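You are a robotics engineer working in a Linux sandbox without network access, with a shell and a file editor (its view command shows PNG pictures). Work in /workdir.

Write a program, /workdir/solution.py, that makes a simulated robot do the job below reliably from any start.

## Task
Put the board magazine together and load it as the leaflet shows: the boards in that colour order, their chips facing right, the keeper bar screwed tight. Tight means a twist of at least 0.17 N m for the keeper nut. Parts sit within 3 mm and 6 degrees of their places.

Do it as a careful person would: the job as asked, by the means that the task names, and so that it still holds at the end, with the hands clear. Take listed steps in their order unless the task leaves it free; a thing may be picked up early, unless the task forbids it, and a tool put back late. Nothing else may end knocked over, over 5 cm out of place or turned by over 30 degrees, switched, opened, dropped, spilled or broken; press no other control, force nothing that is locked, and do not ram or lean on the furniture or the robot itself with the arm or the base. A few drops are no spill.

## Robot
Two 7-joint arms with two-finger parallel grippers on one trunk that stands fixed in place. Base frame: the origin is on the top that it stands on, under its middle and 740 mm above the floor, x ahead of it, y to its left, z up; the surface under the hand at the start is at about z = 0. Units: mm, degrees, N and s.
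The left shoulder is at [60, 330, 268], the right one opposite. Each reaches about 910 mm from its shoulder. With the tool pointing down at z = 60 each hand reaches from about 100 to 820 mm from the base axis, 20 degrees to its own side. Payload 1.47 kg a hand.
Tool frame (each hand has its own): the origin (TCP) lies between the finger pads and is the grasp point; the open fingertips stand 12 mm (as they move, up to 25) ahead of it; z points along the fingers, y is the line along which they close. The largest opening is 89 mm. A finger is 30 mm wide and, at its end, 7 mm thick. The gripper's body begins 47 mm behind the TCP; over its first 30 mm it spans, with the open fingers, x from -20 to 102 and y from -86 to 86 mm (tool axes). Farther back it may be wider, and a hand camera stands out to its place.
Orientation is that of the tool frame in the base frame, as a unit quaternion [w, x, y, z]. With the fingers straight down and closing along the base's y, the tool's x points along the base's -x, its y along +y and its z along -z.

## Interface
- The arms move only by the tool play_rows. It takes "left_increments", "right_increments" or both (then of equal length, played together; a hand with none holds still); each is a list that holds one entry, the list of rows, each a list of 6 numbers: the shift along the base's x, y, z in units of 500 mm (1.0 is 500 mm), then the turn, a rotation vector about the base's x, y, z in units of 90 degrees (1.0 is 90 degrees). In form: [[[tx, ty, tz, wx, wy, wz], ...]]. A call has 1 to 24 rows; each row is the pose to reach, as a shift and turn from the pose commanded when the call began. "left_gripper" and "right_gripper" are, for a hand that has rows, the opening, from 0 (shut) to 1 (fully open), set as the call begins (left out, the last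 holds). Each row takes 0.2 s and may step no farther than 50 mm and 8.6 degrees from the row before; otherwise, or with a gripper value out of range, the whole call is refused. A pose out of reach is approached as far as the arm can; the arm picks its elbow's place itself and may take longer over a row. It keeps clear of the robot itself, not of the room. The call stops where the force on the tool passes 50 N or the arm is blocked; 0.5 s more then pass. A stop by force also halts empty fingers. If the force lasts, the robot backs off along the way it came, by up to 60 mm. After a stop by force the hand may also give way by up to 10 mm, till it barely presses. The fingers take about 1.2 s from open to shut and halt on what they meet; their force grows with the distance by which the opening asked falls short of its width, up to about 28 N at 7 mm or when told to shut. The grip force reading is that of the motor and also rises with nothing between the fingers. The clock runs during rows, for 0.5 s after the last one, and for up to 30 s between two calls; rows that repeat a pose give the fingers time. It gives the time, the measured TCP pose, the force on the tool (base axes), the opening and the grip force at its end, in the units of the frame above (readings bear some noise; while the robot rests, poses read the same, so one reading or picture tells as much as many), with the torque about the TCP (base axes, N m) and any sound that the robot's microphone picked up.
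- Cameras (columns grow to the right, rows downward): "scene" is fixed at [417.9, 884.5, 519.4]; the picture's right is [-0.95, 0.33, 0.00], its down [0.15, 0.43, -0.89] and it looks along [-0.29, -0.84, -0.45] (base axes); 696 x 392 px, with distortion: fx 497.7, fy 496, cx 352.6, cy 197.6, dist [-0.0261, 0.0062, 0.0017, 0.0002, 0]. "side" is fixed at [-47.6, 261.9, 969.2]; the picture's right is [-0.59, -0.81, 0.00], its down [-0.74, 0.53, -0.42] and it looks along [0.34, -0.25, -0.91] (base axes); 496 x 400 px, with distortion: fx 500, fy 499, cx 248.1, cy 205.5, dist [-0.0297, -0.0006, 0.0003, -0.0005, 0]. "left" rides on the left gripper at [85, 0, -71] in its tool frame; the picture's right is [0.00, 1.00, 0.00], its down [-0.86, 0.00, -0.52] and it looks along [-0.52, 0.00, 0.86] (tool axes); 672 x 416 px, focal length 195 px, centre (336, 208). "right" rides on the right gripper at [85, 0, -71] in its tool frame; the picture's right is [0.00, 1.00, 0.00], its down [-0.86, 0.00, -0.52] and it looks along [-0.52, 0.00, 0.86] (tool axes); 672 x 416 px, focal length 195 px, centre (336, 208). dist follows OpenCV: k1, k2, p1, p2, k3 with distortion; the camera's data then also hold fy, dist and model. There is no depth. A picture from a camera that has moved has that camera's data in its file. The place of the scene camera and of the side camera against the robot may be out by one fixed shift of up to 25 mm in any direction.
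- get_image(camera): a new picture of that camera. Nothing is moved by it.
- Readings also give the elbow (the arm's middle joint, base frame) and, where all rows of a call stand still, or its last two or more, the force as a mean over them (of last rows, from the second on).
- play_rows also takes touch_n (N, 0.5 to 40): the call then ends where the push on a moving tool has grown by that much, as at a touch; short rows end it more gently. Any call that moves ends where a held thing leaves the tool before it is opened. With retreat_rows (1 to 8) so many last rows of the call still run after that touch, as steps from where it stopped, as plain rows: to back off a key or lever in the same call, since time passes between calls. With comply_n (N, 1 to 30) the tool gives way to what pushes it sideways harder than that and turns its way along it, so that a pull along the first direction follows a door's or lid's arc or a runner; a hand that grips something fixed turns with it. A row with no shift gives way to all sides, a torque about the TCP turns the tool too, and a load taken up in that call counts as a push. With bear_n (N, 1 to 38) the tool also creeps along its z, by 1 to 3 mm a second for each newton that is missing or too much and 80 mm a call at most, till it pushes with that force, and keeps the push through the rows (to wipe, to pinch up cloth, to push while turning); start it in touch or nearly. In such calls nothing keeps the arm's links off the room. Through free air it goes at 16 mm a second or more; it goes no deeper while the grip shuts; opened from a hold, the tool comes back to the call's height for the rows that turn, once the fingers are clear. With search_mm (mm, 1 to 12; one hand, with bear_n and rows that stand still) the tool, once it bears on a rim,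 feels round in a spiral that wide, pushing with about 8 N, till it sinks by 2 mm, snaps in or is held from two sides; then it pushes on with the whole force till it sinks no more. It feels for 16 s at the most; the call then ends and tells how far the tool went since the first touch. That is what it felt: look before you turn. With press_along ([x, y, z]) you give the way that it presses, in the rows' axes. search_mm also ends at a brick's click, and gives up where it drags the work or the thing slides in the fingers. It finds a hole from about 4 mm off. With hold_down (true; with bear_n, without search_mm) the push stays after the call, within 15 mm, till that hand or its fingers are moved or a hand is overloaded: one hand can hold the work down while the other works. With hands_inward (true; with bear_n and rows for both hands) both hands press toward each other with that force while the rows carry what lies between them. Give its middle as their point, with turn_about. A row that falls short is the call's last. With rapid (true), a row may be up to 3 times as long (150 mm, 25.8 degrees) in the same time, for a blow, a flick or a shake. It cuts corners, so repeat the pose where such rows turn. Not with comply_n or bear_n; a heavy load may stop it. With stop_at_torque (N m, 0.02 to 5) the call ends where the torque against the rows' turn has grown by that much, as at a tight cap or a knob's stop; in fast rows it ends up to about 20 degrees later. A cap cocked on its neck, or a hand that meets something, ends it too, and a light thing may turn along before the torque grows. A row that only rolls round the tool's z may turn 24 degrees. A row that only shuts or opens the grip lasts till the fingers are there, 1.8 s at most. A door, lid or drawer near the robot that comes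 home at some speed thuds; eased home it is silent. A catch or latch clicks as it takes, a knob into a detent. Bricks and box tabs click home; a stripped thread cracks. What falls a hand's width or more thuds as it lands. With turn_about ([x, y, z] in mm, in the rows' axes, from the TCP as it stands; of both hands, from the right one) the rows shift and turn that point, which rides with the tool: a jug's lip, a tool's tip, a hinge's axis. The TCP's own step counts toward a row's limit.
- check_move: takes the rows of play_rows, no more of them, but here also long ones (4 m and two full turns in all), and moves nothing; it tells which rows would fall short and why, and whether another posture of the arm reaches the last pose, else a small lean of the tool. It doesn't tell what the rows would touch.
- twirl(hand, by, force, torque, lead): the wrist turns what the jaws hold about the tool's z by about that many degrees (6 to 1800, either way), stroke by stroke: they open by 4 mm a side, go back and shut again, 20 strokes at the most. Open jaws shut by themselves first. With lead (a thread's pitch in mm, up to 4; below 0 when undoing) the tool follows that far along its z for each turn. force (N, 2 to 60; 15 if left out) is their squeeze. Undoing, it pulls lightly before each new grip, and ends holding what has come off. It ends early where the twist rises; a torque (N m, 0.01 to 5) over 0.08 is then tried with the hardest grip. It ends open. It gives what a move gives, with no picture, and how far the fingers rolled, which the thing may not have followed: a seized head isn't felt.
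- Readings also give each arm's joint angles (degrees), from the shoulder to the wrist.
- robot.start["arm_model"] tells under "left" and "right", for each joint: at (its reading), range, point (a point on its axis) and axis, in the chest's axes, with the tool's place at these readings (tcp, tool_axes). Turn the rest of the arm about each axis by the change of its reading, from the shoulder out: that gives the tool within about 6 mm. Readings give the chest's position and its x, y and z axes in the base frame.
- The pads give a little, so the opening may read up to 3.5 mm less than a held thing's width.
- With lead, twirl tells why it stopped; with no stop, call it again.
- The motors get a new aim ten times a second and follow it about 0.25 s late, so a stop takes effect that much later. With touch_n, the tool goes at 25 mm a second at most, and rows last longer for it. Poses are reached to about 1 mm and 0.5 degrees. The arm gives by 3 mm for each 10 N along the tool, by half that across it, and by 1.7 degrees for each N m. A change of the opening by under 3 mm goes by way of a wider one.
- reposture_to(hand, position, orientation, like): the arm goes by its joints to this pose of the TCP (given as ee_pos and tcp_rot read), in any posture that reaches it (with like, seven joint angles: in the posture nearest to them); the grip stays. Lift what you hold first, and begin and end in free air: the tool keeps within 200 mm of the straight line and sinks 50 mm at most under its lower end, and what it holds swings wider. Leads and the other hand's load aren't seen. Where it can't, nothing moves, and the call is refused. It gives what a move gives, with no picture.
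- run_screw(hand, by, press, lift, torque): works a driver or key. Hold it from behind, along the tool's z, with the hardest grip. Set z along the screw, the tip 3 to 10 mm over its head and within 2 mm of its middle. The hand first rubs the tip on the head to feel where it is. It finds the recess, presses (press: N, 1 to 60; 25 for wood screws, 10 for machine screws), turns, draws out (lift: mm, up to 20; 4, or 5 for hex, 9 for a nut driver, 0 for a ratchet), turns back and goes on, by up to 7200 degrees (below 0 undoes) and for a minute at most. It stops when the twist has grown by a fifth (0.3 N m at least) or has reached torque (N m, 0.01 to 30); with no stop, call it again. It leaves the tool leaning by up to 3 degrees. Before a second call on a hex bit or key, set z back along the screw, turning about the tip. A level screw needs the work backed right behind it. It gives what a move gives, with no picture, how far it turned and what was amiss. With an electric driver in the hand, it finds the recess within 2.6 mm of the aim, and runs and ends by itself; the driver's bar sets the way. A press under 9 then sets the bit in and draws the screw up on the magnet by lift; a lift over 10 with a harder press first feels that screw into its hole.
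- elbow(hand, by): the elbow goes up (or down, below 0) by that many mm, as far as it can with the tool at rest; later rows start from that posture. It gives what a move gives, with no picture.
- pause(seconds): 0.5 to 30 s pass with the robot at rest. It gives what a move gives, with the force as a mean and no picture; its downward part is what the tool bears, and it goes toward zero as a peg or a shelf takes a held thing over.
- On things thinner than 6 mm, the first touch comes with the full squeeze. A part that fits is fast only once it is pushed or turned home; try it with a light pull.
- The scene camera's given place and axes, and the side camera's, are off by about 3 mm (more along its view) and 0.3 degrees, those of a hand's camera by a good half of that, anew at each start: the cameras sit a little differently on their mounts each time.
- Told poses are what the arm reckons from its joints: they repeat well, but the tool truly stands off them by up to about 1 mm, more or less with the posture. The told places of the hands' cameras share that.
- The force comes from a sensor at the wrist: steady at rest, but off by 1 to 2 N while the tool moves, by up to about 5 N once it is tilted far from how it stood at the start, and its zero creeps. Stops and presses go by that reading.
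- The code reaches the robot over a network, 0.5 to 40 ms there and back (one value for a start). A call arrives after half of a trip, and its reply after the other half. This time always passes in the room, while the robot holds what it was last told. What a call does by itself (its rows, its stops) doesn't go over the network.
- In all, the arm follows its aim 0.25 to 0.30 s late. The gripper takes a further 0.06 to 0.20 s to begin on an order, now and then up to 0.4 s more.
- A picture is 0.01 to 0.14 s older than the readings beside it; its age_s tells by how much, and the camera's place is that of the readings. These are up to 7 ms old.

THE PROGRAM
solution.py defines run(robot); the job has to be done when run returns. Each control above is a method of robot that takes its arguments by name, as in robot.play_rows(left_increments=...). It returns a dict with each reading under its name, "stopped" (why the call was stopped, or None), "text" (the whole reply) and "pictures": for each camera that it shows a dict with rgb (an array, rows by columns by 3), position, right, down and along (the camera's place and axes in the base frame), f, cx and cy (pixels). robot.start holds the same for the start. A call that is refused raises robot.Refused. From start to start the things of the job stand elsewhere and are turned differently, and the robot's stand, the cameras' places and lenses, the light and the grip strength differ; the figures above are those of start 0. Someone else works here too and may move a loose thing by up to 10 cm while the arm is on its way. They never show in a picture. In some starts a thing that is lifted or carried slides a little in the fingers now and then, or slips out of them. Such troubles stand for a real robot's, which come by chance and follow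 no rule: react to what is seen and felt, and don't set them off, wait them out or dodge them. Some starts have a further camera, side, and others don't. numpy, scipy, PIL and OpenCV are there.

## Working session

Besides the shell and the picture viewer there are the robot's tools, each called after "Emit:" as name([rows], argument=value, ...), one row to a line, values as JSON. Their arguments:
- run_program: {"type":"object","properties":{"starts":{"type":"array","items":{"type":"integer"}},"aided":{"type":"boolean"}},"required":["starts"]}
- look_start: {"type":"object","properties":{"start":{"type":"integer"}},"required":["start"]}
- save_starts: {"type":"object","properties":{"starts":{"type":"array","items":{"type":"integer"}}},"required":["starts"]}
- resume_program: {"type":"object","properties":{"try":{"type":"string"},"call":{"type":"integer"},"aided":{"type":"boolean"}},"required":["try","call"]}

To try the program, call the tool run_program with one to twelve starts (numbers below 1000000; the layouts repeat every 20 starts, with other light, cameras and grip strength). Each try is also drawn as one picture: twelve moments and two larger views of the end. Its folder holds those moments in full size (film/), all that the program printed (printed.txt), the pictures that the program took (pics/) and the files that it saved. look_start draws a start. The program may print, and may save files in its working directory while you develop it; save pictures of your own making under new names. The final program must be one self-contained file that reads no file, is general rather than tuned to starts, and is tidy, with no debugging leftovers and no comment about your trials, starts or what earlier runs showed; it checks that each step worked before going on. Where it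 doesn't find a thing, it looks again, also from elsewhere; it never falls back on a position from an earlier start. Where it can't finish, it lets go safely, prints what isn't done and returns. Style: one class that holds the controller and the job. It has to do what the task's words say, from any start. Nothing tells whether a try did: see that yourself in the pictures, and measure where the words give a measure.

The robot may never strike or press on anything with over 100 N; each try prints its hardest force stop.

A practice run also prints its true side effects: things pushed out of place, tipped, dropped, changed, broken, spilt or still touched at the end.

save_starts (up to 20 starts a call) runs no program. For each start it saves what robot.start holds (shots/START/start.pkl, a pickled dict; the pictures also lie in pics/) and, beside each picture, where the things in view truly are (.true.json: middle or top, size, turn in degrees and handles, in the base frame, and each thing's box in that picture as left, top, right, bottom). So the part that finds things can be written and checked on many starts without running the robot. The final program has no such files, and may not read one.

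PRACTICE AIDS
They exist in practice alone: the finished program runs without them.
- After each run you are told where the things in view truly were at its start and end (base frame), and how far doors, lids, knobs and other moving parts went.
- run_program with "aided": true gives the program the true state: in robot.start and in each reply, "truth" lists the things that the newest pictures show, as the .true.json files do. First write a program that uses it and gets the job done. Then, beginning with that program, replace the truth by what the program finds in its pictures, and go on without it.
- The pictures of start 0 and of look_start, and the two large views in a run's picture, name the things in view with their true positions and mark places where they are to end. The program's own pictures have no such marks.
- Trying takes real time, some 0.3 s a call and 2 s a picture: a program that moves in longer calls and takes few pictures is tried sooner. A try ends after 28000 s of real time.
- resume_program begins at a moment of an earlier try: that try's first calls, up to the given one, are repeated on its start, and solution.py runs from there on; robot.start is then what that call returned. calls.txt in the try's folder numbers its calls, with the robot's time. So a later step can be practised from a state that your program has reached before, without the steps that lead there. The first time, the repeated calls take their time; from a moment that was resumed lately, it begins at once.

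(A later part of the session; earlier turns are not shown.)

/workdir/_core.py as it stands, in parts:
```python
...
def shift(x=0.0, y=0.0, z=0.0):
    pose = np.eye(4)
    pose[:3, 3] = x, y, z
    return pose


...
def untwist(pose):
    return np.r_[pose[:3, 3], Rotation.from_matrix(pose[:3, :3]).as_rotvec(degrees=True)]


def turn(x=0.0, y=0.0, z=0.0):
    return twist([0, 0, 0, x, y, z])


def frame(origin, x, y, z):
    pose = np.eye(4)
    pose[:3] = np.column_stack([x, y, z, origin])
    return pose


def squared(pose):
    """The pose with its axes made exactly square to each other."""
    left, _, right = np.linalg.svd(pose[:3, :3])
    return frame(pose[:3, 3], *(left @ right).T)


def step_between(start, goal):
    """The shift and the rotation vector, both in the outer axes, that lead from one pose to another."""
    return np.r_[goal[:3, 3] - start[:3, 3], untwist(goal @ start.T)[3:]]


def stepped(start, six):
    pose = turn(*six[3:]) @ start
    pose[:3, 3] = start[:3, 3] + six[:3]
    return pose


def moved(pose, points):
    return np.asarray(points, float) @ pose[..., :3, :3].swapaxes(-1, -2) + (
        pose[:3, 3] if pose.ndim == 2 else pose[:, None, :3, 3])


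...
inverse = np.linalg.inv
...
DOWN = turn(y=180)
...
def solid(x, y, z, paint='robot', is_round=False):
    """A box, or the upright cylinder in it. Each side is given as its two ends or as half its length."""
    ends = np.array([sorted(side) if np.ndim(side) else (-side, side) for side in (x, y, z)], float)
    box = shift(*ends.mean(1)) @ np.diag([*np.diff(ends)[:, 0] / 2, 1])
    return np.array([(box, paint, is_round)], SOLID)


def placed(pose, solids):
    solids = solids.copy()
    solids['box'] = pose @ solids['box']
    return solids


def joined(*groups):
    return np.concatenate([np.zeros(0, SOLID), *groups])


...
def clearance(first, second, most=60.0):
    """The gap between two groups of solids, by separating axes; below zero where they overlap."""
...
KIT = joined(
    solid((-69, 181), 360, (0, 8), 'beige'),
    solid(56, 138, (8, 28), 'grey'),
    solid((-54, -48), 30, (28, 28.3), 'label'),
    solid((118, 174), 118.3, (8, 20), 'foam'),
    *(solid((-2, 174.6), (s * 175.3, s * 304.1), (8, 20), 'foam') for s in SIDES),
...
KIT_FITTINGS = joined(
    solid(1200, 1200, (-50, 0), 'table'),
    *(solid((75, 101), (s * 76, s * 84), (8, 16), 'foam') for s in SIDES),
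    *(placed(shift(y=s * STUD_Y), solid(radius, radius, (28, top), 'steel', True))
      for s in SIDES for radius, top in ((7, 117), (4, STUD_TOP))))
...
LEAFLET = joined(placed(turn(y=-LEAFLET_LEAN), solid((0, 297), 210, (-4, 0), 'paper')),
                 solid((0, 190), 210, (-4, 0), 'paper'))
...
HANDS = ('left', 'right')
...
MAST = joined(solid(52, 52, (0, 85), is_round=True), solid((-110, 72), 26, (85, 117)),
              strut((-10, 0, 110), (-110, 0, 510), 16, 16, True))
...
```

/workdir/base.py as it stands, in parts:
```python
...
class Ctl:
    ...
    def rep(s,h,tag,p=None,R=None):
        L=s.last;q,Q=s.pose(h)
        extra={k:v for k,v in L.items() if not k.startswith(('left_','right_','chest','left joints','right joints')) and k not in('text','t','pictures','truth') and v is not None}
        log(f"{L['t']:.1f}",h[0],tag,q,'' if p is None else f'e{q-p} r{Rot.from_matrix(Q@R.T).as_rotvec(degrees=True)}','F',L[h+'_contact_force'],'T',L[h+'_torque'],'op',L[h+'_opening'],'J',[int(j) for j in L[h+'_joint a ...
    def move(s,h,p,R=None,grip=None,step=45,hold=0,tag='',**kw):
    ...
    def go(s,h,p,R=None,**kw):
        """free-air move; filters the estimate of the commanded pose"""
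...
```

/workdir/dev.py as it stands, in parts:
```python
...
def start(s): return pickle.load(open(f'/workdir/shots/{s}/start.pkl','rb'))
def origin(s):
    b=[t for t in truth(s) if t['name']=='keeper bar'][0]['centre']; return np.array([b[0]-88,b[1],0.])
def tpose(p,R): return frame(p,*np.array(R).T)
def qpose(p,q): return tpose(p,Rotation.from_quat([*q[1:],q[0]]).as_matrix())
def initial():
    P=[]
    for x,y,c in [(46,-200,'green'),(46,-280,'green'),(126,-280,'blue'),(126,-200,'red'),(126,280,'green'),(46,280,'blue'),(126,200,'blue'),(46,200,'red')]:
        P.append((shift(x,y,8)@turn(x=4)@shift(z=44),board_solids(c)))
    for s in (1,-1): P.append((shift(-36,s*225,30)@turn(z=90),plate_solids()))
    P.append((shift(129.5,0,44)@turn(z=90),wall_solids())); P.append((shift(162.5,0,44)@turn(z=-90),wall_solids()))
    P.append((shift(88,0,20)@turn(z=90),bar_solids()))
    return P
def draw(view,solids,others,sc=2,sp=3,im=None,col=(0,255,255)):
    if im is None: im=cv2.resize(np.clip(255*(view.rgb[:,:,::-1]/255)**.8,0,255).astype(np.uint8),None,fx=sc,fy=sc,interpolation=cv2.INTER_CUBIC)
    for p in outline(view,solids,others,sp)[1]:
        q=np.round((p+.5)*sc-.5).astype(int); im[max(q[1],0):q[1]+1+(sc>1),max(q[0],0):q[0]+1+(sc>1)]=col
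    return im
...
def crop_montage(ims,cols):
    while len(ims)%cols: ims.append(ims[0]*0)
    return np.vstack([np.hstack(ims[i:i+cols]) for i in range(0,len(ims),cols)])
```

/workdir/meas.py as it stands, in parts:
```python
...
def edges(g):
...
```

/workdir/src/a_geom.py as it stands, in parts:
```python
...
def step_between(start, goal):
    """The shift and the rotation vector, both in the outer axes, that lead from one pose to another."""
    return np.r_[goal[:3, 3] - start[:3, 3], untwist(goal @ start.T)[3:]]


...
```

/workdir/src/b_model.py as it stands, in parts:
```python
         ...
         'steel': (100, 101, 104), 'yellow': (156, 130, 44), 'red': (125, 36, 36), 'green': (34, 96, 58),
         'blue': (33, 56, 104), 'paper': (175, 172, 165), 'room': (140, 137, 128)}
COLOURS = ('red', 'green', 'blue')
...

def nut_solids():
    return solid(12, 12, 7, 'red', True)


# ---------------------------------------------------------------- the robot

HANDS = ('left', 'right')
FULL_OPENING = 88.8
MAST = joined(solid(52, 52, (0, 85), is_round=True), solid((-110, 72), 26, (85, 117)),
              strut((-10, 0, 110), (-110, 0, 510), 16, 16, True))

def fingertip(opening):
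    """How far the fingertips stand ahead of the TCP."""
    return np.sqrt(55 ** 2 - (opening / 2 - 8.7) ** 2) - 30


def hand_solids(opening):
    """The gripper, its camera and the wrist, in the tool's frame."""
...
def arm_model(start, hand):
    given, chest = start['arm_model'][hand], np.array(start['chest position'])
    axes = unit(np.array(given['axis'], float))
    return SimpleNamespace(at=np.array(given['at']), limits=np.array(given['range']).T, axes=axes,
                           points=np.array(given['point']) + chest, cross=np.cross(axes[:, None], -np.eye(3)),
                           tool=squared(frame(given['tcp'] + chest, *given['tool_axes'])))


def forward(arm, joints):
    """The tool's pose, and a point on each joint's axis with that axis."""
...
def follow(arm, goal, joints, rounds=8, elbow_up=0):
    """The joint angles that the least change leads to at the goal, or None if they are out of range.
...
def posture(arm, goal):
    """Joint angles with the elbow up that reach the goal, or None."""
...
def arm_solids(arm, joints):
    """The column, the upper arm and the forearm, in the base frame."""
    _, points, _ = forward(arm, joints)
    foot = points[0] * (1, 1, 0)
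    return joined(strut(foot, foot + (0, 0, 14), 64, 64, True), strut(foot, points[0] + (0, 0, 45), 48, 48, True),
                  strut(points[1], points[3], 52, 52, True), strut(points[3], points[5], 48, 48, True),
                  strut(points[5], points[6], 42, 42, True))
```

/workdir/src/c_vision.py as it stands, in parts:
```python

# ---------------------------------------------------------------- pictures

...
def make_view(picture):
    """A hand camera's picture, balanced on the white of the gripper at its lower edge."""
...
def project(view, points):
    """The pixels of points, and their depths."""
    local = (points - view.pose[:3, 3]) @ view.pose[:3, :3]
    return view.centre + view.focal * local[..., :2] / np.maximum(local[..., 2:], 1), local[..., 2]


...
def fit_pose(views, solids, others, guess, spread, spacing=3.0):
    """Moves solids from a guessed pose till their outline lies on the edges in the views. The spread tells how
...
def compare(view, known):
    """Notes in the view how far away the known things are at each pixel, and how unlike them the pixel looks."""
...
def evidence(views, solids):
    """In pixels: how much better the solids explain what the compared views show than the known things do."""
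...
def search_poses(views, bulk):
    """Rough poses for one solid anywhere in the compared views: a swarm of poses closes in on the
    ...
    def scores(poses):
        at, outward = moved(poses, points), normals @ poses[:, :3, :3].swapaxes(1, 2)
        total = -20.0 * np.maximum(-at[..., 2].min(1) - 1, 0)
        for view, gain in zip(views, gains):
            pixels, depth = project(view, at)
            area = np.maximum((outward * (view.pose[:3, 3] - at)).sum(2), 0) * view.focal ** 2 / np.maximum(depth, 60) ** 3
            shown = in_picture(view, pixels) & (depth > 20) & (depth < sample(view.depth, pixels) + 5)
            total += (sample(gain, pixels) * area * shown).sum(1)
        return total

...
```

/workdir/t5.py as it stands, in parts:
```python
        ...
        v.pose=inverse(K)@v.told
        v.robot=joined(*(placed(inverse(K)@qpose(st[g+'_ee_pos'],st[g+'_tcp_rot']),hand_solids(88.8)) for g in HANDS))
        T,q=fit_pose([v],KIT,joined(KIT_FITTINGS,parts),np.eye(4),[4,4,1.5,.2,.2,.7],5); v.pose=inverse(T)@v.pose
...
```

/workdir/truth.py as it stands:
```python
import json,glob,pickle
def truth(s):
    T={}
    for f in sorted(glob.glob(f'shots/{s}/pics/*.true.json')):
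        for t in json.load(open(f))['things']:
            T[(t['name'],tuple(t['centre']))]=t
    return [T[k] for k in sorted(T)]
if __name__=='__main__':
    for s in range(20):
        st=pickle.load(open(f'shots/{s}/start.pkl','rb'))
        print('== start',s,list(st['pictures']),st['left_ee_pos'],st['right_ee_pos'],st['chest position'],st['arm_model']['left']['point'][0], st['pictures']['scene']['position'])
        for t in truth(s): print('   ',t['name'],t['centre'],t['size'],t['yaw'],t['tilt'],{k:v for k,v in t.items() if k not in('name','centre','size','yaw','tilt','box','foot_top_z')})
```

```bash
cd /workdir && cat >> src/c_vision.py <<'E'


def likeliest(views, solids, known, guesses, spread):
    """Fits the solids from each guessed pose. Gives the pose that explains the compared views best,
    the share of its outline that is seen, and its evidence."""
    fits = [fit_pose(views, solids, known, guess, spread, 2.0) for guess in guesses]
    return max(((pose, seen, evidence(views, placed(pose, solids))) for pose, seen in fits),
               key=lambda fit: fit[2] * (1 + fit[1]), default=(None, 0.0, 0.0))
E
cat > t6.py <<'E'
from dev import *
P=initial()
parts=joined(*(placed(T,s) for T,s in P))
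for s in range(20):
    st=start(s); K=shift(*origin(s)); vs=[]
    known=joined(KIT,KIT_FITTINGS,parts)
    for h in HANDS:
        v=make_view(st['pictures'][h]); v.pose=inverse(K)@v.told
        v.robot=joined(placed(inverse(K),MAST),*(placed(inverse(K)@qpose(st[g+'_ee_pos'],st[g+'_tcp_rot']),hand_solids(88.8)) for g in HANDS),*(placed(inverse(K),arm_solids(arm_model(st,g),np.array(st[g+'_joint angles']))) for g in HANDS))
        T,q=fit_pose([v],KIT,joined(KIT_FITTINGS,parts),np.eye(4),[4,4,1.5,.2,.2,.7],5); v.pose=inverse(T)@v.pose; vs.append(v)
    r=[x for x in map(read_leaflet,vs) if x]
    if not r: continue
    known=joined(known,placed(r[0][0],LEAFLET))
    print(s,'true',[(np.array(t['centre'])-origin(s),t['tilt']) for t in truth(s) if 'nut' in t['name']])
    for k in range(2):
        t=time.time()
        for v in vs: compare(v,known)
        t1=time.time()
        G=search_poses(vs,nut_solids()[0]); t2=time.time()
        pose,q,e=likeliest(vs,nut_solids(),known,G,[3,3,3,10,10,.01])
        if pose is None: print('    none'); break
        print('   ',pose[:3,3],'tilt',round(np.degrees(np.arccos(abs(pose[2,2])))),round(q,2),round(e),len(G),np.round([t1-t,t2-t1,time.time()-t2],1))
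        known=joined(known,placed(pose,nut_solids()))
    if s==3: cv2.imwrite('v/a.png',np.vstack([np.hstack([v.rgb[:,:,::-1],np.repeat(v.odd[...,None]*255,3,2)]) for v in vs]))
E
python3 t6.py
```

```text
0 true [(array([-179.,  330.,    7.]), 0), (array([-134., -124.,    7.]), 0)]
    none
1 true [(array([-200.,   87.,    7.]), 0), (array([ -82., -368.,    7.]), 0)]
    none
2 true [(array([ 162., -338.,   15.]), 0), (array([229., 328.,   7.]), 0)]
    [229.65 325.76  13.21] tilt 40 0.9 245 3 [0.5 0.3 0.1]
    [ 162.35 -337.98   18.72] tilt 36 0.83 165 3 [0.5 0.3 0.1]
3 true [(array([112., 329.,  15.]), 0), (array([ 225., -269.,    7.]), 0)]
    [ 224.38 -268.69   10.79] tilt 28 0.81 180 3 [0.5 0.3 0.1]
    none
4 true [(array([-164., -338.,    7.]), 0), (array([-70., 368.,  10.]), 44)]
    none
5 true [(array([-246., -197.,    7.]), 0), (array([-149.,  -11.,    7.]), 0)]
    none
6 true [(array([-110., -332.,    7.]), 0), (array([249., 255.,   7.]), 0)]
    [249.45 255.03   8.11] tilt 25 0.81 157 3 [0.5 0.3 0.1]
    none
7 true [(array([-155., -404.,    7.]), 0), (array([  1., 342.,  15.]), 0)]
    [  5.76 325.64  42.45] tilt 37 0.98 221 3 [0.5 0.3 0. ]
    none
8 true [(array([ -83., -186.,    7.]), 0), (array([ 48., 404.,   7.]), 0)]
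    [ 47.13 388.83  23.96] tilt 67 0.61 166 3 [0.5 0.2 0. ]
    none
9 true [(array([-113.,   79.,    7.]), 0), (array([ -58., -354.,   15.]), 0)]
    none
10 true [(array([148., 322.,  15.]), 0), (array([ 169., -147.,   15.]), 0)]
    [ 170.09 -147.24   14.37] tilt 13 0.97 249 3 [0.5 0.2 0.1]
    none
12 true [(array([-54., 394.,   7.]), 0), (array([ -16., -348.,   15.]), 0)]
    [ -15.53 -345.06   19.37] tilt 45 0.9 304 3 [0.5 0.2 0. ]
    [-43.09 357.6   53.22] tilt 33 0.97 214 3 [0.5 0.3 0. ]
13 true [(array([-84., 341.,   7.]), 0), (array([ -20., -416.,    7.]), 0)]
    none
14 true [(array([ -79., -363.,    8.]), 11), (array([  9., 343.,  15.]), 0)]
    none
15 true [(array([  86., -368.,   10.]), 45), (array([174., 161.,  15.]), 0)]
    [175.33 162.87  14.32] tilt 55 0.85 221 3 [0.5 0.2 0.1]
    [  87.32 -368.95    8.24] tilt 52 0.7 119 3 [0.5 0.3 0.1]
16 true [(array([-191.,  -83.,    7.]), 0), (array([-66., 272.,  15.]), 0)]
    [-62.38 263.59  34.21] tilt 86 0.71 57 3 [0.5 0.3 0.1]
    none
17 true [(array([-178.,  -87.,    7.]), 0), (array([-137.,  281.,    7.]), 0)]
    none
18 true [(array([-137.,   75.,    7.]), 0), (array([  31., -327.,   15.]), 0)]
    [  31.98 -324.03   35.81] tilt 12 1.0 185 3 [0.5 0.3 0.1]
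    none
19 true [(array([ 28., 414.,   7.]), 0), (array([  44., -410.,    7.]), 0)]
    [ 29.5  411.22  11.95] tilt 48 0.89 443 3 [0.5 0.2 0. ]
    [  44.65 -403.87   29.15] tilt 10 1.0 197 3 [0.5 0.2 0. ][ WARN:0@5.369] global loadsave.cpp:1063 imwrite_ Unsupported depth image for selected encoder is fallbacked to CV_8U.
```

View /workdir/v/a.png

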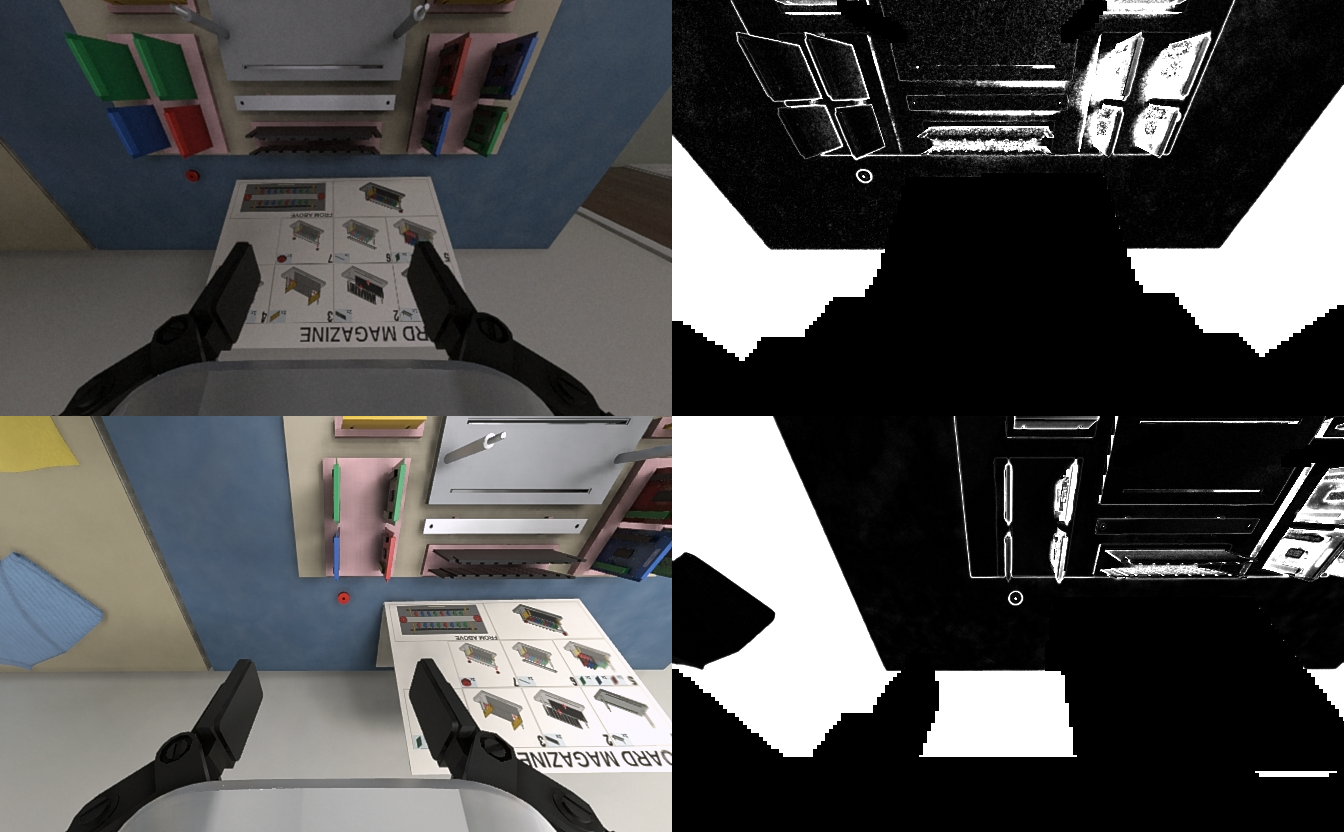

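```bash
cd /workdir && python3 - <<'E'
s=open('src/b_model.py').read()
s=s.replace("    return solid(12, 12, 7, 'red', True)","    return joined(solid(12, 12, 7, 'red', True), solid(3.2, 3.2, 7.05, 'black', True))")
open('src/b_model.py','w').write(s)
s=open('src/c_vision.py').read()
s=s.replace("total = -20.0 * np.maximum(-at[..., 2].min(1) - 1, 0)","total = -20.0 * np.maximum(-at[..., 2].min(1), 0) - 2.0 * poses[:, 2, 3]")
open('src/c_vision.py','w').write(s)
E
cat > t7.py <<'E'
from dev import *
S=pickle.load(open('runs/010_start0/shots.pkl','rb')); K=shift(234,120)
known=joined(KIT,KIT_FITTINGS)
ims=[]
def mk(k,op):
    p=S[k]; v=make_view(p); v.pose=inverse(K)@v.told
    v.robot=joined(placed(inverse(K),MAST),*(placed(inverse(K)@tpose(*p['tcp'][h]),hand_solids(op)) for h in HANDS)); compare(v,known); return v
print(list(S))
for ks in (['n0'],['n1'],['n0','n1']):
    vs=[mk(k,44) for k in ks]
    G=search_poses(vs,nut_solids()[0])
    for g in G+[shift(-134,-124,7)]:
        pose,q,e=likeliest(vs,nut_solids(),known,[g],[3,3,3,10,10,.01])
        print(ks,g[:3,3],round(np.degrees(np.arccos(abs(g[2,2])))),'->',pose[:3,3],'tilt',round(np.degrees(np.arccos(abs(pose[2,2])))),round(q,2),round(e))
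for v in vs:
    c=project(v,pose[:3,3])[0].astype(int)
    ims.append(draw(v,placed(pose,nut_solids()),known,sc=6,sp=2)[c[1]*6-200:c[1]*6+200,c[0]*6-200:c[0]*6+200])
for k in ('n3','n5','r1','rt0'):
    im=cv2.resize(S[k]['rgb'][:,:,::-1],None,fx=2,fy=2,interpolation=cv2.INTER_CUBIC); ims.append(im[200:600,472:872])
cv2.imwrite('v/a.png',crop_montage(ims,3))
E
python3 t7.py
```

```text
['n0', 'n1', 'n2', 'n3', 'n4', 'r0', 'n5', 'r1', 'n6', 'r2', 'n7', 'r3', 't0', 'rt0', 't1', 'rt1', 't2', 'rt2', 't3', 'rt3', 'end']
['n0'] [53.18 10.53 39.55] 79 -> [53.36  5.99 37.55] tilt 90 0.42 320
['n0'] [51.56  1.39 45.56] 24 -> [51.59 -1.71 44.17] tilt 13 0.51 319
['n0'] [ 43.66 -10.27  58.67] 17 -> [ 46.75 -13.87  54.45] tilt 21 0.51 320
['n0'] [-134. -124.    7.] 0 -> [-135.7  -120.34    5.72] tilt 2 0.74 188
['n1'] [-130.32 -128.26   13.54] 80 -> [-132.55 -124.22   11.41] tilt 53 0.6 406
['n1'] [-130.45 -124.97   12.35] 53 -> [-134.57 -121.83    8.36] tilt 52 0.71 413
['n1'] [-132.48 -124.62   11.23] 10 -> [-132.95 -123.91    8.87] tilt 5 0.68 425
['n1'] [-134. -124.    7.] 0 -> [-134.3  -122.57    7.41] tilt 4 0.68 427
['n0', 'n1'] [-134.57 -123.25    8.6 ] 52 -> [-136.69 -119.8     6.06] tilt 51 0.67 596
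['n0', 'n1'] [-136.68 -122.55    9.8 ] 3 -> [-135.18 -121.41    6.4 ] tilt 2 0.82 614
['n0', 'n1'] [-135.49 -123.71    8.66] 15 -> [-136.32 -120.68    7.42] tilt 20 0.63 613
['n0', 'n1'] [-134. -124.    7.] 0 -> [-136.19 -120.51    7.46] tilt 19 0.64 619
```

View /workdir/v/a.png

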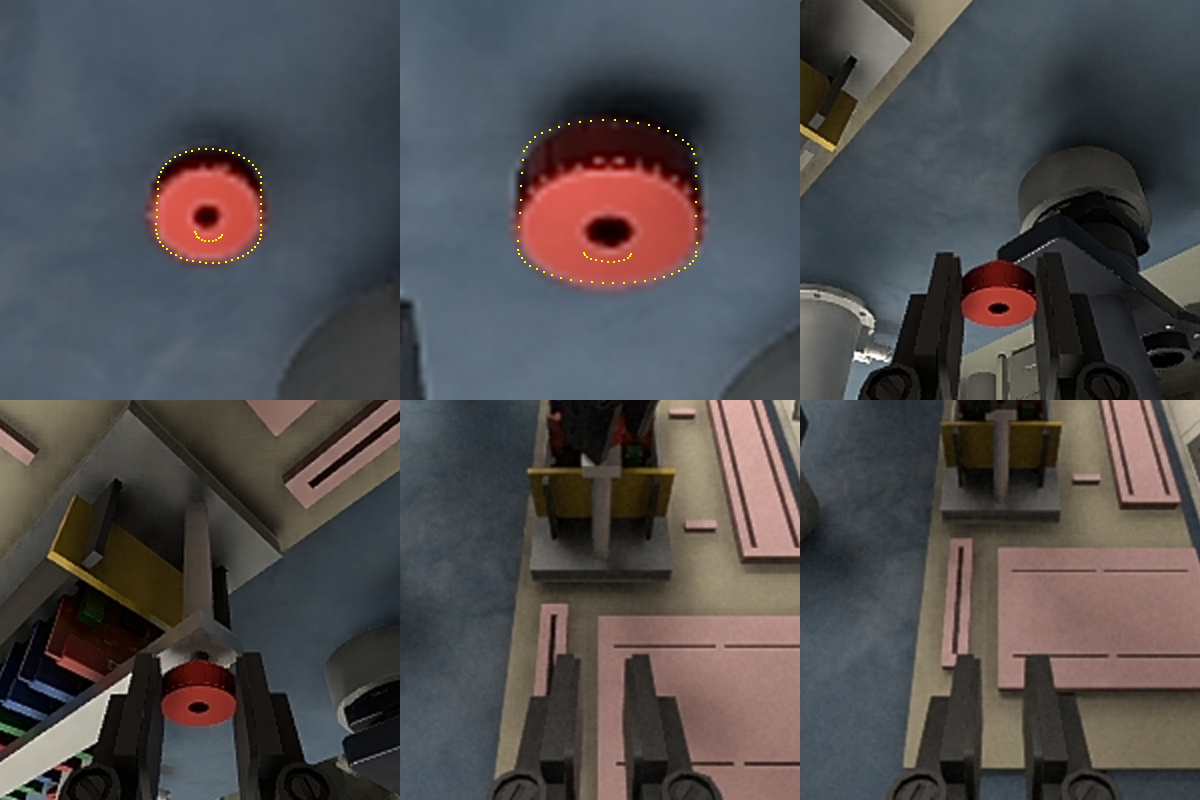

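```bash
cd /workdir && python3 - <<'E'
s=open('src/b_model.py').read()
a=s.index("def nut_solids"); b=s.index("# ---------------------------------------------------------------- the robot")
s=s[:a]+'''def nut_solids():
    return joined(solid(12, 12, 7, 'maroon', True),
                  *(solid(radius, radius, (s * 7, s * top), paint, True)
                    for s in SIDES for radius, top, paint in ((12, 7.02, 'red'), (3.2, 7.04, 'black'))))


'''+s[b:]
s=s.replace("'blue': (33, 56, 104), 'paper'","'blue': (33, 56, 104), 'maroon': (62, 20, 20), 'paper'")
s+='''

# ---------------------------------------------------------------- how each kind of part is handled

X, Y, Z = np.eye(3)


def grasps(width, point, toward, across, tilts, cost=0.0, placing=True):
    """Ways to hold a part with the fingertips at a point of it, as tool poses in the part's frame.
    A grasp that is not for placing only serves to pick the part up and pass it to the other hand."""
    return [SimpleNamespace(width=width, cost=cost + abs(tilt) / 15, placing=placing,
                            pose=frame(point, np.cross(way, toward), way, toward) @ turn(y=tilt)
                            @ shift(z=-fingertip(width)))
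            for way in (across, -across) for tilt in {*tilts, *(-tilt for tilt in tilts)}]


def edge_grasps(width, across, places):
    """Ways to take a part that lies on one face by two opposite edges."""
    return [grasp for s in SIDES for place, cost in places for depth in (6, 4.5, 3, 1.5)
            for grasp in grasps(width, place + s * depth * Y, s * Y, across, (0, 15, 30), cost - depth / 2 + 3, False)]


def kind(name, half, ways, stroke, needed, drop, turns=(0,), flips=(), search=False):
    """half: half the part's size. stroke: how far it goes down from first meeting its seat; needed: how much
    of that holds it; drop: how far above its seat it may be let go. turns: about its z, the ways it may be put
    in; flips: the turns after which it looks much the same; search: whether it may feel for its seat."""
    return SimpleNamespace(name=name, half=np.array(half, float), grasps=sorted(ways, key=lambda grasp: grasp.cost),
                           stroke=stroke, needed=needed, drop=drop, turns=turns, flips=flips, search=search)


HALF_TURNS = (turn(x=180), turn(y=180), turn(z=180))
WALL = kind('wall', (108, 2, 36), [
    *(grasp for x in (0, -12, 12) for grasp in grasps(7, (x, -1.5, 12), -Z, Y, (0, 12), abs(x) / 8)),
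    *edge_grasps(72, Z, [(x * X, abs(abs(x) - 36) / 12) for x in (-54, -36, -18, 18, 36, 54)])],
    stroke=14, needed=11.5, drop=1, flips=HALF_TURNS, search=True)
PLATE = kind('end plate', (52, 2, 22), [
    *(grasp for x in (-14.5, -7, 0, 7, 14.5) for grasp in grasps(4, (x, 0, 2), -Z, Y, (0, 10, 20), abs(x) / 15)),
    *edge_grasps(44, Z, [(x * X, (32 - abs(x)) / 8) for x in (-32, -20, 20, 32)])],
    stroke=44, needed=27, drop=13, turns=(0, 180), flips=HALF_TURNS[:1])
BOARD = kind('board', (36, 0.8, 44), [
    *(grasp for x in (0, -10, 10) for grasp in grasps(7, (x, 0, 25), -Z, Y, (0, 10, 20), abs(x) / 5)),
    *edge_grasps(72, X, [(z * Z, abs(z) / 15) for z in (-28, -14, 0, 14)])],
    stroke=58, needed=30, drop=14, flips=HALF_TURNS)
BAR = kind('keeper bar', (135, 11, 4), [
    *(grasp for x in (0, -10, 10) for roll in (0, -15, 15) for depth in (3.9, 2.5)
      for toward, across in [moved(turn(x=roll), (-Z, Y))]
      for grasp in grasps(22 + abs(roll) / 12, x * X + depth * toward, toward, across, (0,),
                          abs(x) / 4 + abs(roll) / 15 - depth + 4)),
    *(grasp for s in SIDES for x in (-40, 40) for grasp in grasps(8, (x, 6 * s, 0), s * Y, Z, (0,), 0, False))],
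    stroke=19.5, needed=11, drop=6, turns=(0, 180), search=True)
NUT = kind('keeper nut', (12, 12, 7), [
    grasp for yaw in range(0, 180, 15) for depth in (5, 2, -1, -4)
    for grasp in grasps(24, -depth * Z, -Z, moved(turn(z=yaw), Y), (0, 15, 30, 45), (5 - depth) / 3)],
    stroke=5.7, needed=3.5, drop=0, turns=range(0, 360, 45), search=True)
NUT_STARTED, NUT_HOME, NUT_TWIST = 138.0, 132.0, 0.25


def part(of_kind, solids, pose, goal=None):
    """A part: where it is (None while unknown) and belongs, and the hand and grasp that hold it."""
    return SimpleNamespace(kind=of_kind, solids=solids, pose=pose, goal=goal, hand=None, hold=None, grasp=None,
                           last_seen=pose, seated=False)


def steadied(item):
    """A flat part that leans a little in its slot comes upright in the grip: its pose then."""
    lean = np.degrees(np.arctan2(item.pose[2, 1], item.pose[2, 2]))
    if item.kind.half[1] > 2 or abs(lean) > 11 or item.hand:
        return item.pose
    return item.pose @ shift(z=-item.kind.half[2]) @ turn(x=-lean) @ shift(z=item.kind.half[2])
'''
s=s.replace("FULL_OPENING = 88.8\n","FULL_OPENING = 88.8\nCAMERA = squared(frame((85, 0, -71), (0, 1, 0), (-0.857, 0, -0.515), (-0.515, 0, 0.857)))\n")
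open('src/b_model.py','w').write(s)
E
cat > t8.py <<'E'
from dev import *
st=start(0)
for h in HANDS:
    arm=arm_model(st,h); print(h,arm.at,arm.points[0],arm.limits)
    j=np.array(st[h+'_joint angles']); print(untwist(inverse(qpose(st[h+'_ee_pos'],st[h+'_tcp_rot']))@forward(arm,j)[0]))
arm=arm_model(st,'left')
st3=start(3); a3=arm_model(st3,'left')
for j,p in (([32,0,13,131,0,49,-45],[365.1,19.9,150.1]),([42,-15,24,152,9,41,-31],[197.2,19.1,111.7])): print(forward(a3,np.array(j,float))[0][:3,3],p)
# min-norm prediction from start
j=np.array(st3['left_joint angles']); T0=qpose(st3['left_ee_pos'],st3['left_tcp_rot']); print(j)
for G in (shift(366,20,150)@turn(z=90)@DOWN,shift(365,20,80)@turn(z=90)@DOWN,shift(197,20,140)@turn(z=90)@DOWN,shift(394,20,150)@turn(z=90)@DOWN):
    s=step_between(T0,G)
    for k in range(1,21): j=follow(a3,stepped(T0,s*k/20),j)
    T0=G; print(j.round(),posture(a3,G).round())
t=time.time()
for p,R in (((300,520,330),turn(z=180)),((300,200,400),turn()),((330,250,400),turn(z=180)),((234,243,157),turn(z=180)),((198,395,66),turn(z=90)),((198,395,66),turn(z=90)@turn(y=20)),((198,395,66),turn(z=90)@turn(y=-20)),((55,450,25),turn(z=-90)@turn(y=30)),((55,450,25),turn(z=90)@turn(y=-30)),((55,450,25),turn(z=-90)@turn(y=-30)),((34,207,25),turn(z=90)@turn(y=-30)),((34,207,25),turn(z=90)@turn(y=30))):
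    print(p,posture(arm,shift(*p)@R@DOWN))
print((time.time()-t)/12)
H=hand_solids(20); W=joined(KIT,KIT_FITTINGS,*(placed(*x) for x in initial()))
t=time.time()
for i in range(100): c=clearance(placed(shift(46,200,101)@DOWN,H),W,20)
print(c,(time.time()-t)/100); t=time.time(); [hand_solids(20) for i in range(20)]; print((time.time()-t)/20)
E
python3 t8.py
```

```text
left [  78.16  -27.04  -55.39  124.62  -23.16   73.14 -147.05] [ 60.  330.2 268.1] [[-175. -116. -175.   -3. -175.  -95. -175.]
 [ 175.  118.  175.  181.  175.  178.  175.]]
[-0.38 -0.37 -0.24 -0.02 -0.06  0.11]
right [  60.23  -26.04  -22.43  121.86   -9.72   82.53 -138.9 ] [  60.  -329.8  268.1] [[-175. -116. -175.   -3. -175.  -95. -175.]
 [ 175.  118.  175.  181.  175.  178.  175.]]
[0.18 0.12 0.13 0.01 0.01 0.06]
[369.61  20.52 148.18] [365.1, 19.9, 150.1]
[205.07  14.43 115.55] [197.2, 19.1, 111.7]
[  35.4  -10.     4.3  110.8    0.8   79.  -140.6]
[  44.   45.    6.   72.   -7.  117. -101.] [ 46.  -1.  -0. 131.  -0.  49. -45.]
[ 43.  11.  -0. 129.  10.  48. -54.] [ 46.   7.  -0. 135.   0.  37. -45.]
[ 58. -21.  20. 156. -23.  43.   6.] [ 66. -18.  -0. 151.  -0.  47. -24.]
[ 54.  12. -16. 115.  13.  66. -61.] [ 43.   3.  -0. 127.   0.  50. -47.]
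(300, 520, 330) [-38.18 -33.78  -0.13 130.64  -0.07  83.13 -38.28]Traceback (most recent call last):
  File "/workdir/t8.py", line 17, in <module>
    print(p,posture(arm,shift(*p)@R@DOWN))
            ~~~~~~~^^^^^^^^^^^^^^^^^^^^^^
  File "/workdir/_core.py", line 308, in posture
    joints[6] = untwist(goal @ tool.T)[3:] @ axes[6]
                ~~~~~~~^^^^^^^^^^^^^^^
  File "/workdir/_core.py", line 31, in untwist
    return np.r_[pose[:3, 3], Rotation.from_matrix(pose[:3, :3]).as_rotvec(degrees=True)]
                              ~~~~~~~~~~~~~~~~~~~~^^^^^^^^^^^^^^
  File "scipy/spatial/transform/_rotation.pyx", line 1143, in scipy.spatial.transform._rotation.Rotation.from_matrix
ValueError: Non-positive determinant (left-handed or null coordinate frame) in rotation matrix 0: [[105482.85  51560.51  52640.05]
 [ 70322.    34372.48  35093.25]
 [140645.11  68746.64  70187.49]].
```

```bash
cd /workdir && python3 - <<'E'
s=open('src/a_geom.py').read()
s=s.replace("return np.r_[goal[:3, 3] - start[:3, 3], untwist(goal @ start.T)[3:]]","return np.r_[goal[:3, 3] - start[:3, 3], untwist(goal @ inverse(start))[3:]]")
open('src/a_geom.py','w').write(s)
s=open('src/b_model.py').read()
s=s.replace("joints[6] = untwist(goal @ tool.T)[3:] @ axes[6]","joints[6] = step_between(tool, goal)[3:] @ axes[6]")
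open('src/b_model.py','w').write(s)
E
python3 t8.py; grep -n "J \[" runs/011_start3/log.txt | sed -n '30,70p' | awk '{print $1,$2,$3,$4,$5,$6}' | paste - <(grep "J \[" runs/011_start3/log.txt | sed -n '30,70p' | sed 's/.*J \[/[/' | cut -c1-45) | head -44
```

```text
left [  78.16  -27.04  -55.39  124.62  -23.16   73.14 -147.05] [ 60.  330.2 268.1] [[-175. -116. -175.   -3. -175.  -95. -175.]
 [ 175.  118.  175.  181.  175.  178.  175.]]
[-0.38 -0.37 -0.24 -0.02 -0.06  0.11]
right [  60.23  -26.04  -22.43  121.86   -9.72   82.53 -138.9 ] [  60.  -329.8  268.1] [[-175. -116. -175.   -3. -175.  -95. -175.]
 [ 175.  118.  175.  181.  175.  178.  175.]]
[0.18 0.12 0.13 0.01 0.01 0.06]
[369.61  20.52 148.18] [365.1, 19.9, 150.1]
[205.07  14.43 115.55] [197.2, 19.1, 111.7]
[  35.4  -10.     4.3  110.8    0.8   79.  -140.6]
[ 33.  -1.  13. 131.   0.  49. -45.] [ 45.  -1.  -0. 131.  -0.  49. -45.]
[ 33.   8.  12. 135.  -3.  37. -43.] [ 45.   7.  -0. 135.   0.  37. -45.]
[ 44. -19.  22. 151.  10.  48. -31.] [ 66. -18.  -0. 151.  -0.  47. -24.]
[ 32.   3.  11. 127.  -1.  50. -47.] [ 43.   3.  -0. 127.  -0.  50. -47.]
(300, 520, 330) [-38.33 -33.78  -0.02 130.64  -0.01  83.13 -38.35]
(300, 200, 400) [  28.5   -37.17   -0.02  121.05   -0.01   96.12 -151.51]
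(330, 250, 400) [ 16.55 -35.59  -0.02 120.1   -0.01  95.49  16.53]
(234, 243, 157) [ 26.62 -60.15  -0.03 172.01  -0.02  68.14  26.61]
(198, 395, 66) None
(198, 395, 66) None
(198, 395, 66) None
(55, 450, 25) None
(55, 450, 25) None
(55, 450, 25) [-91.35 -14.64  -0.02 172.52  -0.87  52.11  -0.65]
(34, 207, 25) [ 96.86 -13.6   -0.05 171.61   4.31  51.89   3.25]
(34, 207, 25) None
0.0028998454411824546
0.3699561346075848 0.000261843204498291
0.0006414651870727539
45:84.8 l [267.2 21.2 158.6] e[	[36, -18, 19, 148, 6, 43, -38] 
46:85.9 l [267.1 21.8 229.8] e[-0.1	[37, -24, 18, 140, 6, 57, -39] 
47:89.1 l [299.8 519.8 329.7] e[-0.2	[48, -68, -44, 125, -42, 109, -168] 
49:92.3 r [ 197.1 -190.4 216.7]	[35, -62, 8, 162, 7, 79, -52] 
50:93.7 r [ 197. -190.7 86.4]	[38, -51, 11, 180, 11, 50, -51] 
52:95.7 r [ 197.7 -190.7 66.7]	[64, -48, -31, 181, -31, 47, -24] 
53:96.8 r grip [ 197.8 -190.6	[64, -48, -31, 181, -31, 47, -25] 
55:97.8 r [ 197.1 -191. 106.2]	[65, -58, -27, 177, -26, 60, -25] 
56:99.2 r [ 197.3 -190.6 216.4]	[70, -65, -19, 162, -17, 81, -25] 
57:102.5 r [219.1 -75.7 214.8] e[-0.5	[106, -45, -41, 147, -29, 72, -95] 
58:103.6 r [219.9 -76. 156.2] e[	[107, -41, -47, 154, -34, 61, -94] 
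60:104.7 r [219.1 -75.9 148. ]	[107, -40, -48, 155, -34, 59, -94] 
61:109.2 r bear [219.6 -74.7 110.	[108, -35, -53, 158, -36, 50, -94] 
63:111.2 r bear [219.7 -74.7 101.9]	[108, -33, -54, 158, -37, 48, -94] 
66:112.2 r grip [219.1 -76.2 100.6]	[109, -33, -54, 158, -36, 48, -94] 
67:113.6 r [218.6 -77.6 229.3] e[-0.5	[106, -46, -39, 146, -28, 74, -95] 
68:116.1 r [ 300. -449.9 329.3]	[77, -86, -35, 127, -47, 127, -137] 
70:120.3 r [197.9 231.4 216.6] e[-0.1	[94, 23, -22, 90, 9, 68, -20] 
71:121.7 r [198.1 230.2 86.4] e[	[94, 31, -21, 100, 14, 50, -22] 
73:123.3 r [197.8 230.1 66.1] e[-0.2	[93, 33, -20, 101, 14, 47, -23] 
74:124.6 r grip [197.8 230.1 66.1]	[93, 33, -20, 101, 14, 47, -23] 
76:125.7 r [198.4 230.3 106.1] e[	[94, 29, -21, 100, 12, 52, -21] 
77:127.0 r [198.6 230.2 217.5] e[	[95, 22, -23, 91, 9, 68, -19] 
78:130.2 r [248.8 115.4 215.1] e[-0.1	[82, 3, -15, 115, 1, 61, -113] 
79:131.3 r [249. 115.4 155.8] e[	[81, 7, -14, 120, 2, 52, -114] 
81:132.4 r [249. 115. 146.3] e[	[80, 8, -14, 121, 2, 50, -115] 
82:136.9 r bear [249.4 115.8 100.9]	[79, 13, -13, 123, 3, 43, -115] 
85:138.1 r grip [249. 115.4 100.1]	[79, 13, -12, 123, 4, 43, -116] 
86:139.5 r [248.4 114.7 229.1] e[-0.6	[78, 2, -11, 113, 0, 63, -113] 
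87:142.9 r [ 300. -450.5 330.	[51, -68, -38, 131, -37, 107, -157] 
88:145.2 l [279.5 220.1 199.7] e[-0.5	[64, -54, -32, 157, -26, 74, -127] 
89:146.4 l [280.3 219.6 135.1] e[	[63, -49, -38, 165, -32, 61, -127] 
91:148.3 l [280.3 220.2 109.4] e[0.3	[62, -45, -41, 167, -35, 54, -126] 
92:149.4 l grip [280.3 220.2 109.3]	[62, -45, -41, 168, -35, 54, -126] 
94:150.4 l [280.5 219.7 139. ]	[63, -50, -38, 165, -32, 62, -126] 
95:151.8 l [280.3 220.3 234.8] e[	[65, -55, -29, 152, -24, 80, -127] 
96:153.3 l [234.4 96.7 234.5] e[	[78, -39, -20, 147, -13, 70, -113] 
97:154.3 l [233.8 97. 199.2] e[-0.5	[77, -37, -21, 152, -14, 63, -113] 
99:155.3 l [235.3 96.8 190.4] e[	[77, -36, -22, 153, -15, 62, -113] 
100:160.7 l bear [235.4 95.5 188.7]	[77, -36, -22, 153, -15, 61, -113] 
102:171.5 l search [232.5 92.6 183.5]	[77, -34, -21, 153, -14, 60, -112] {'stopped'
```

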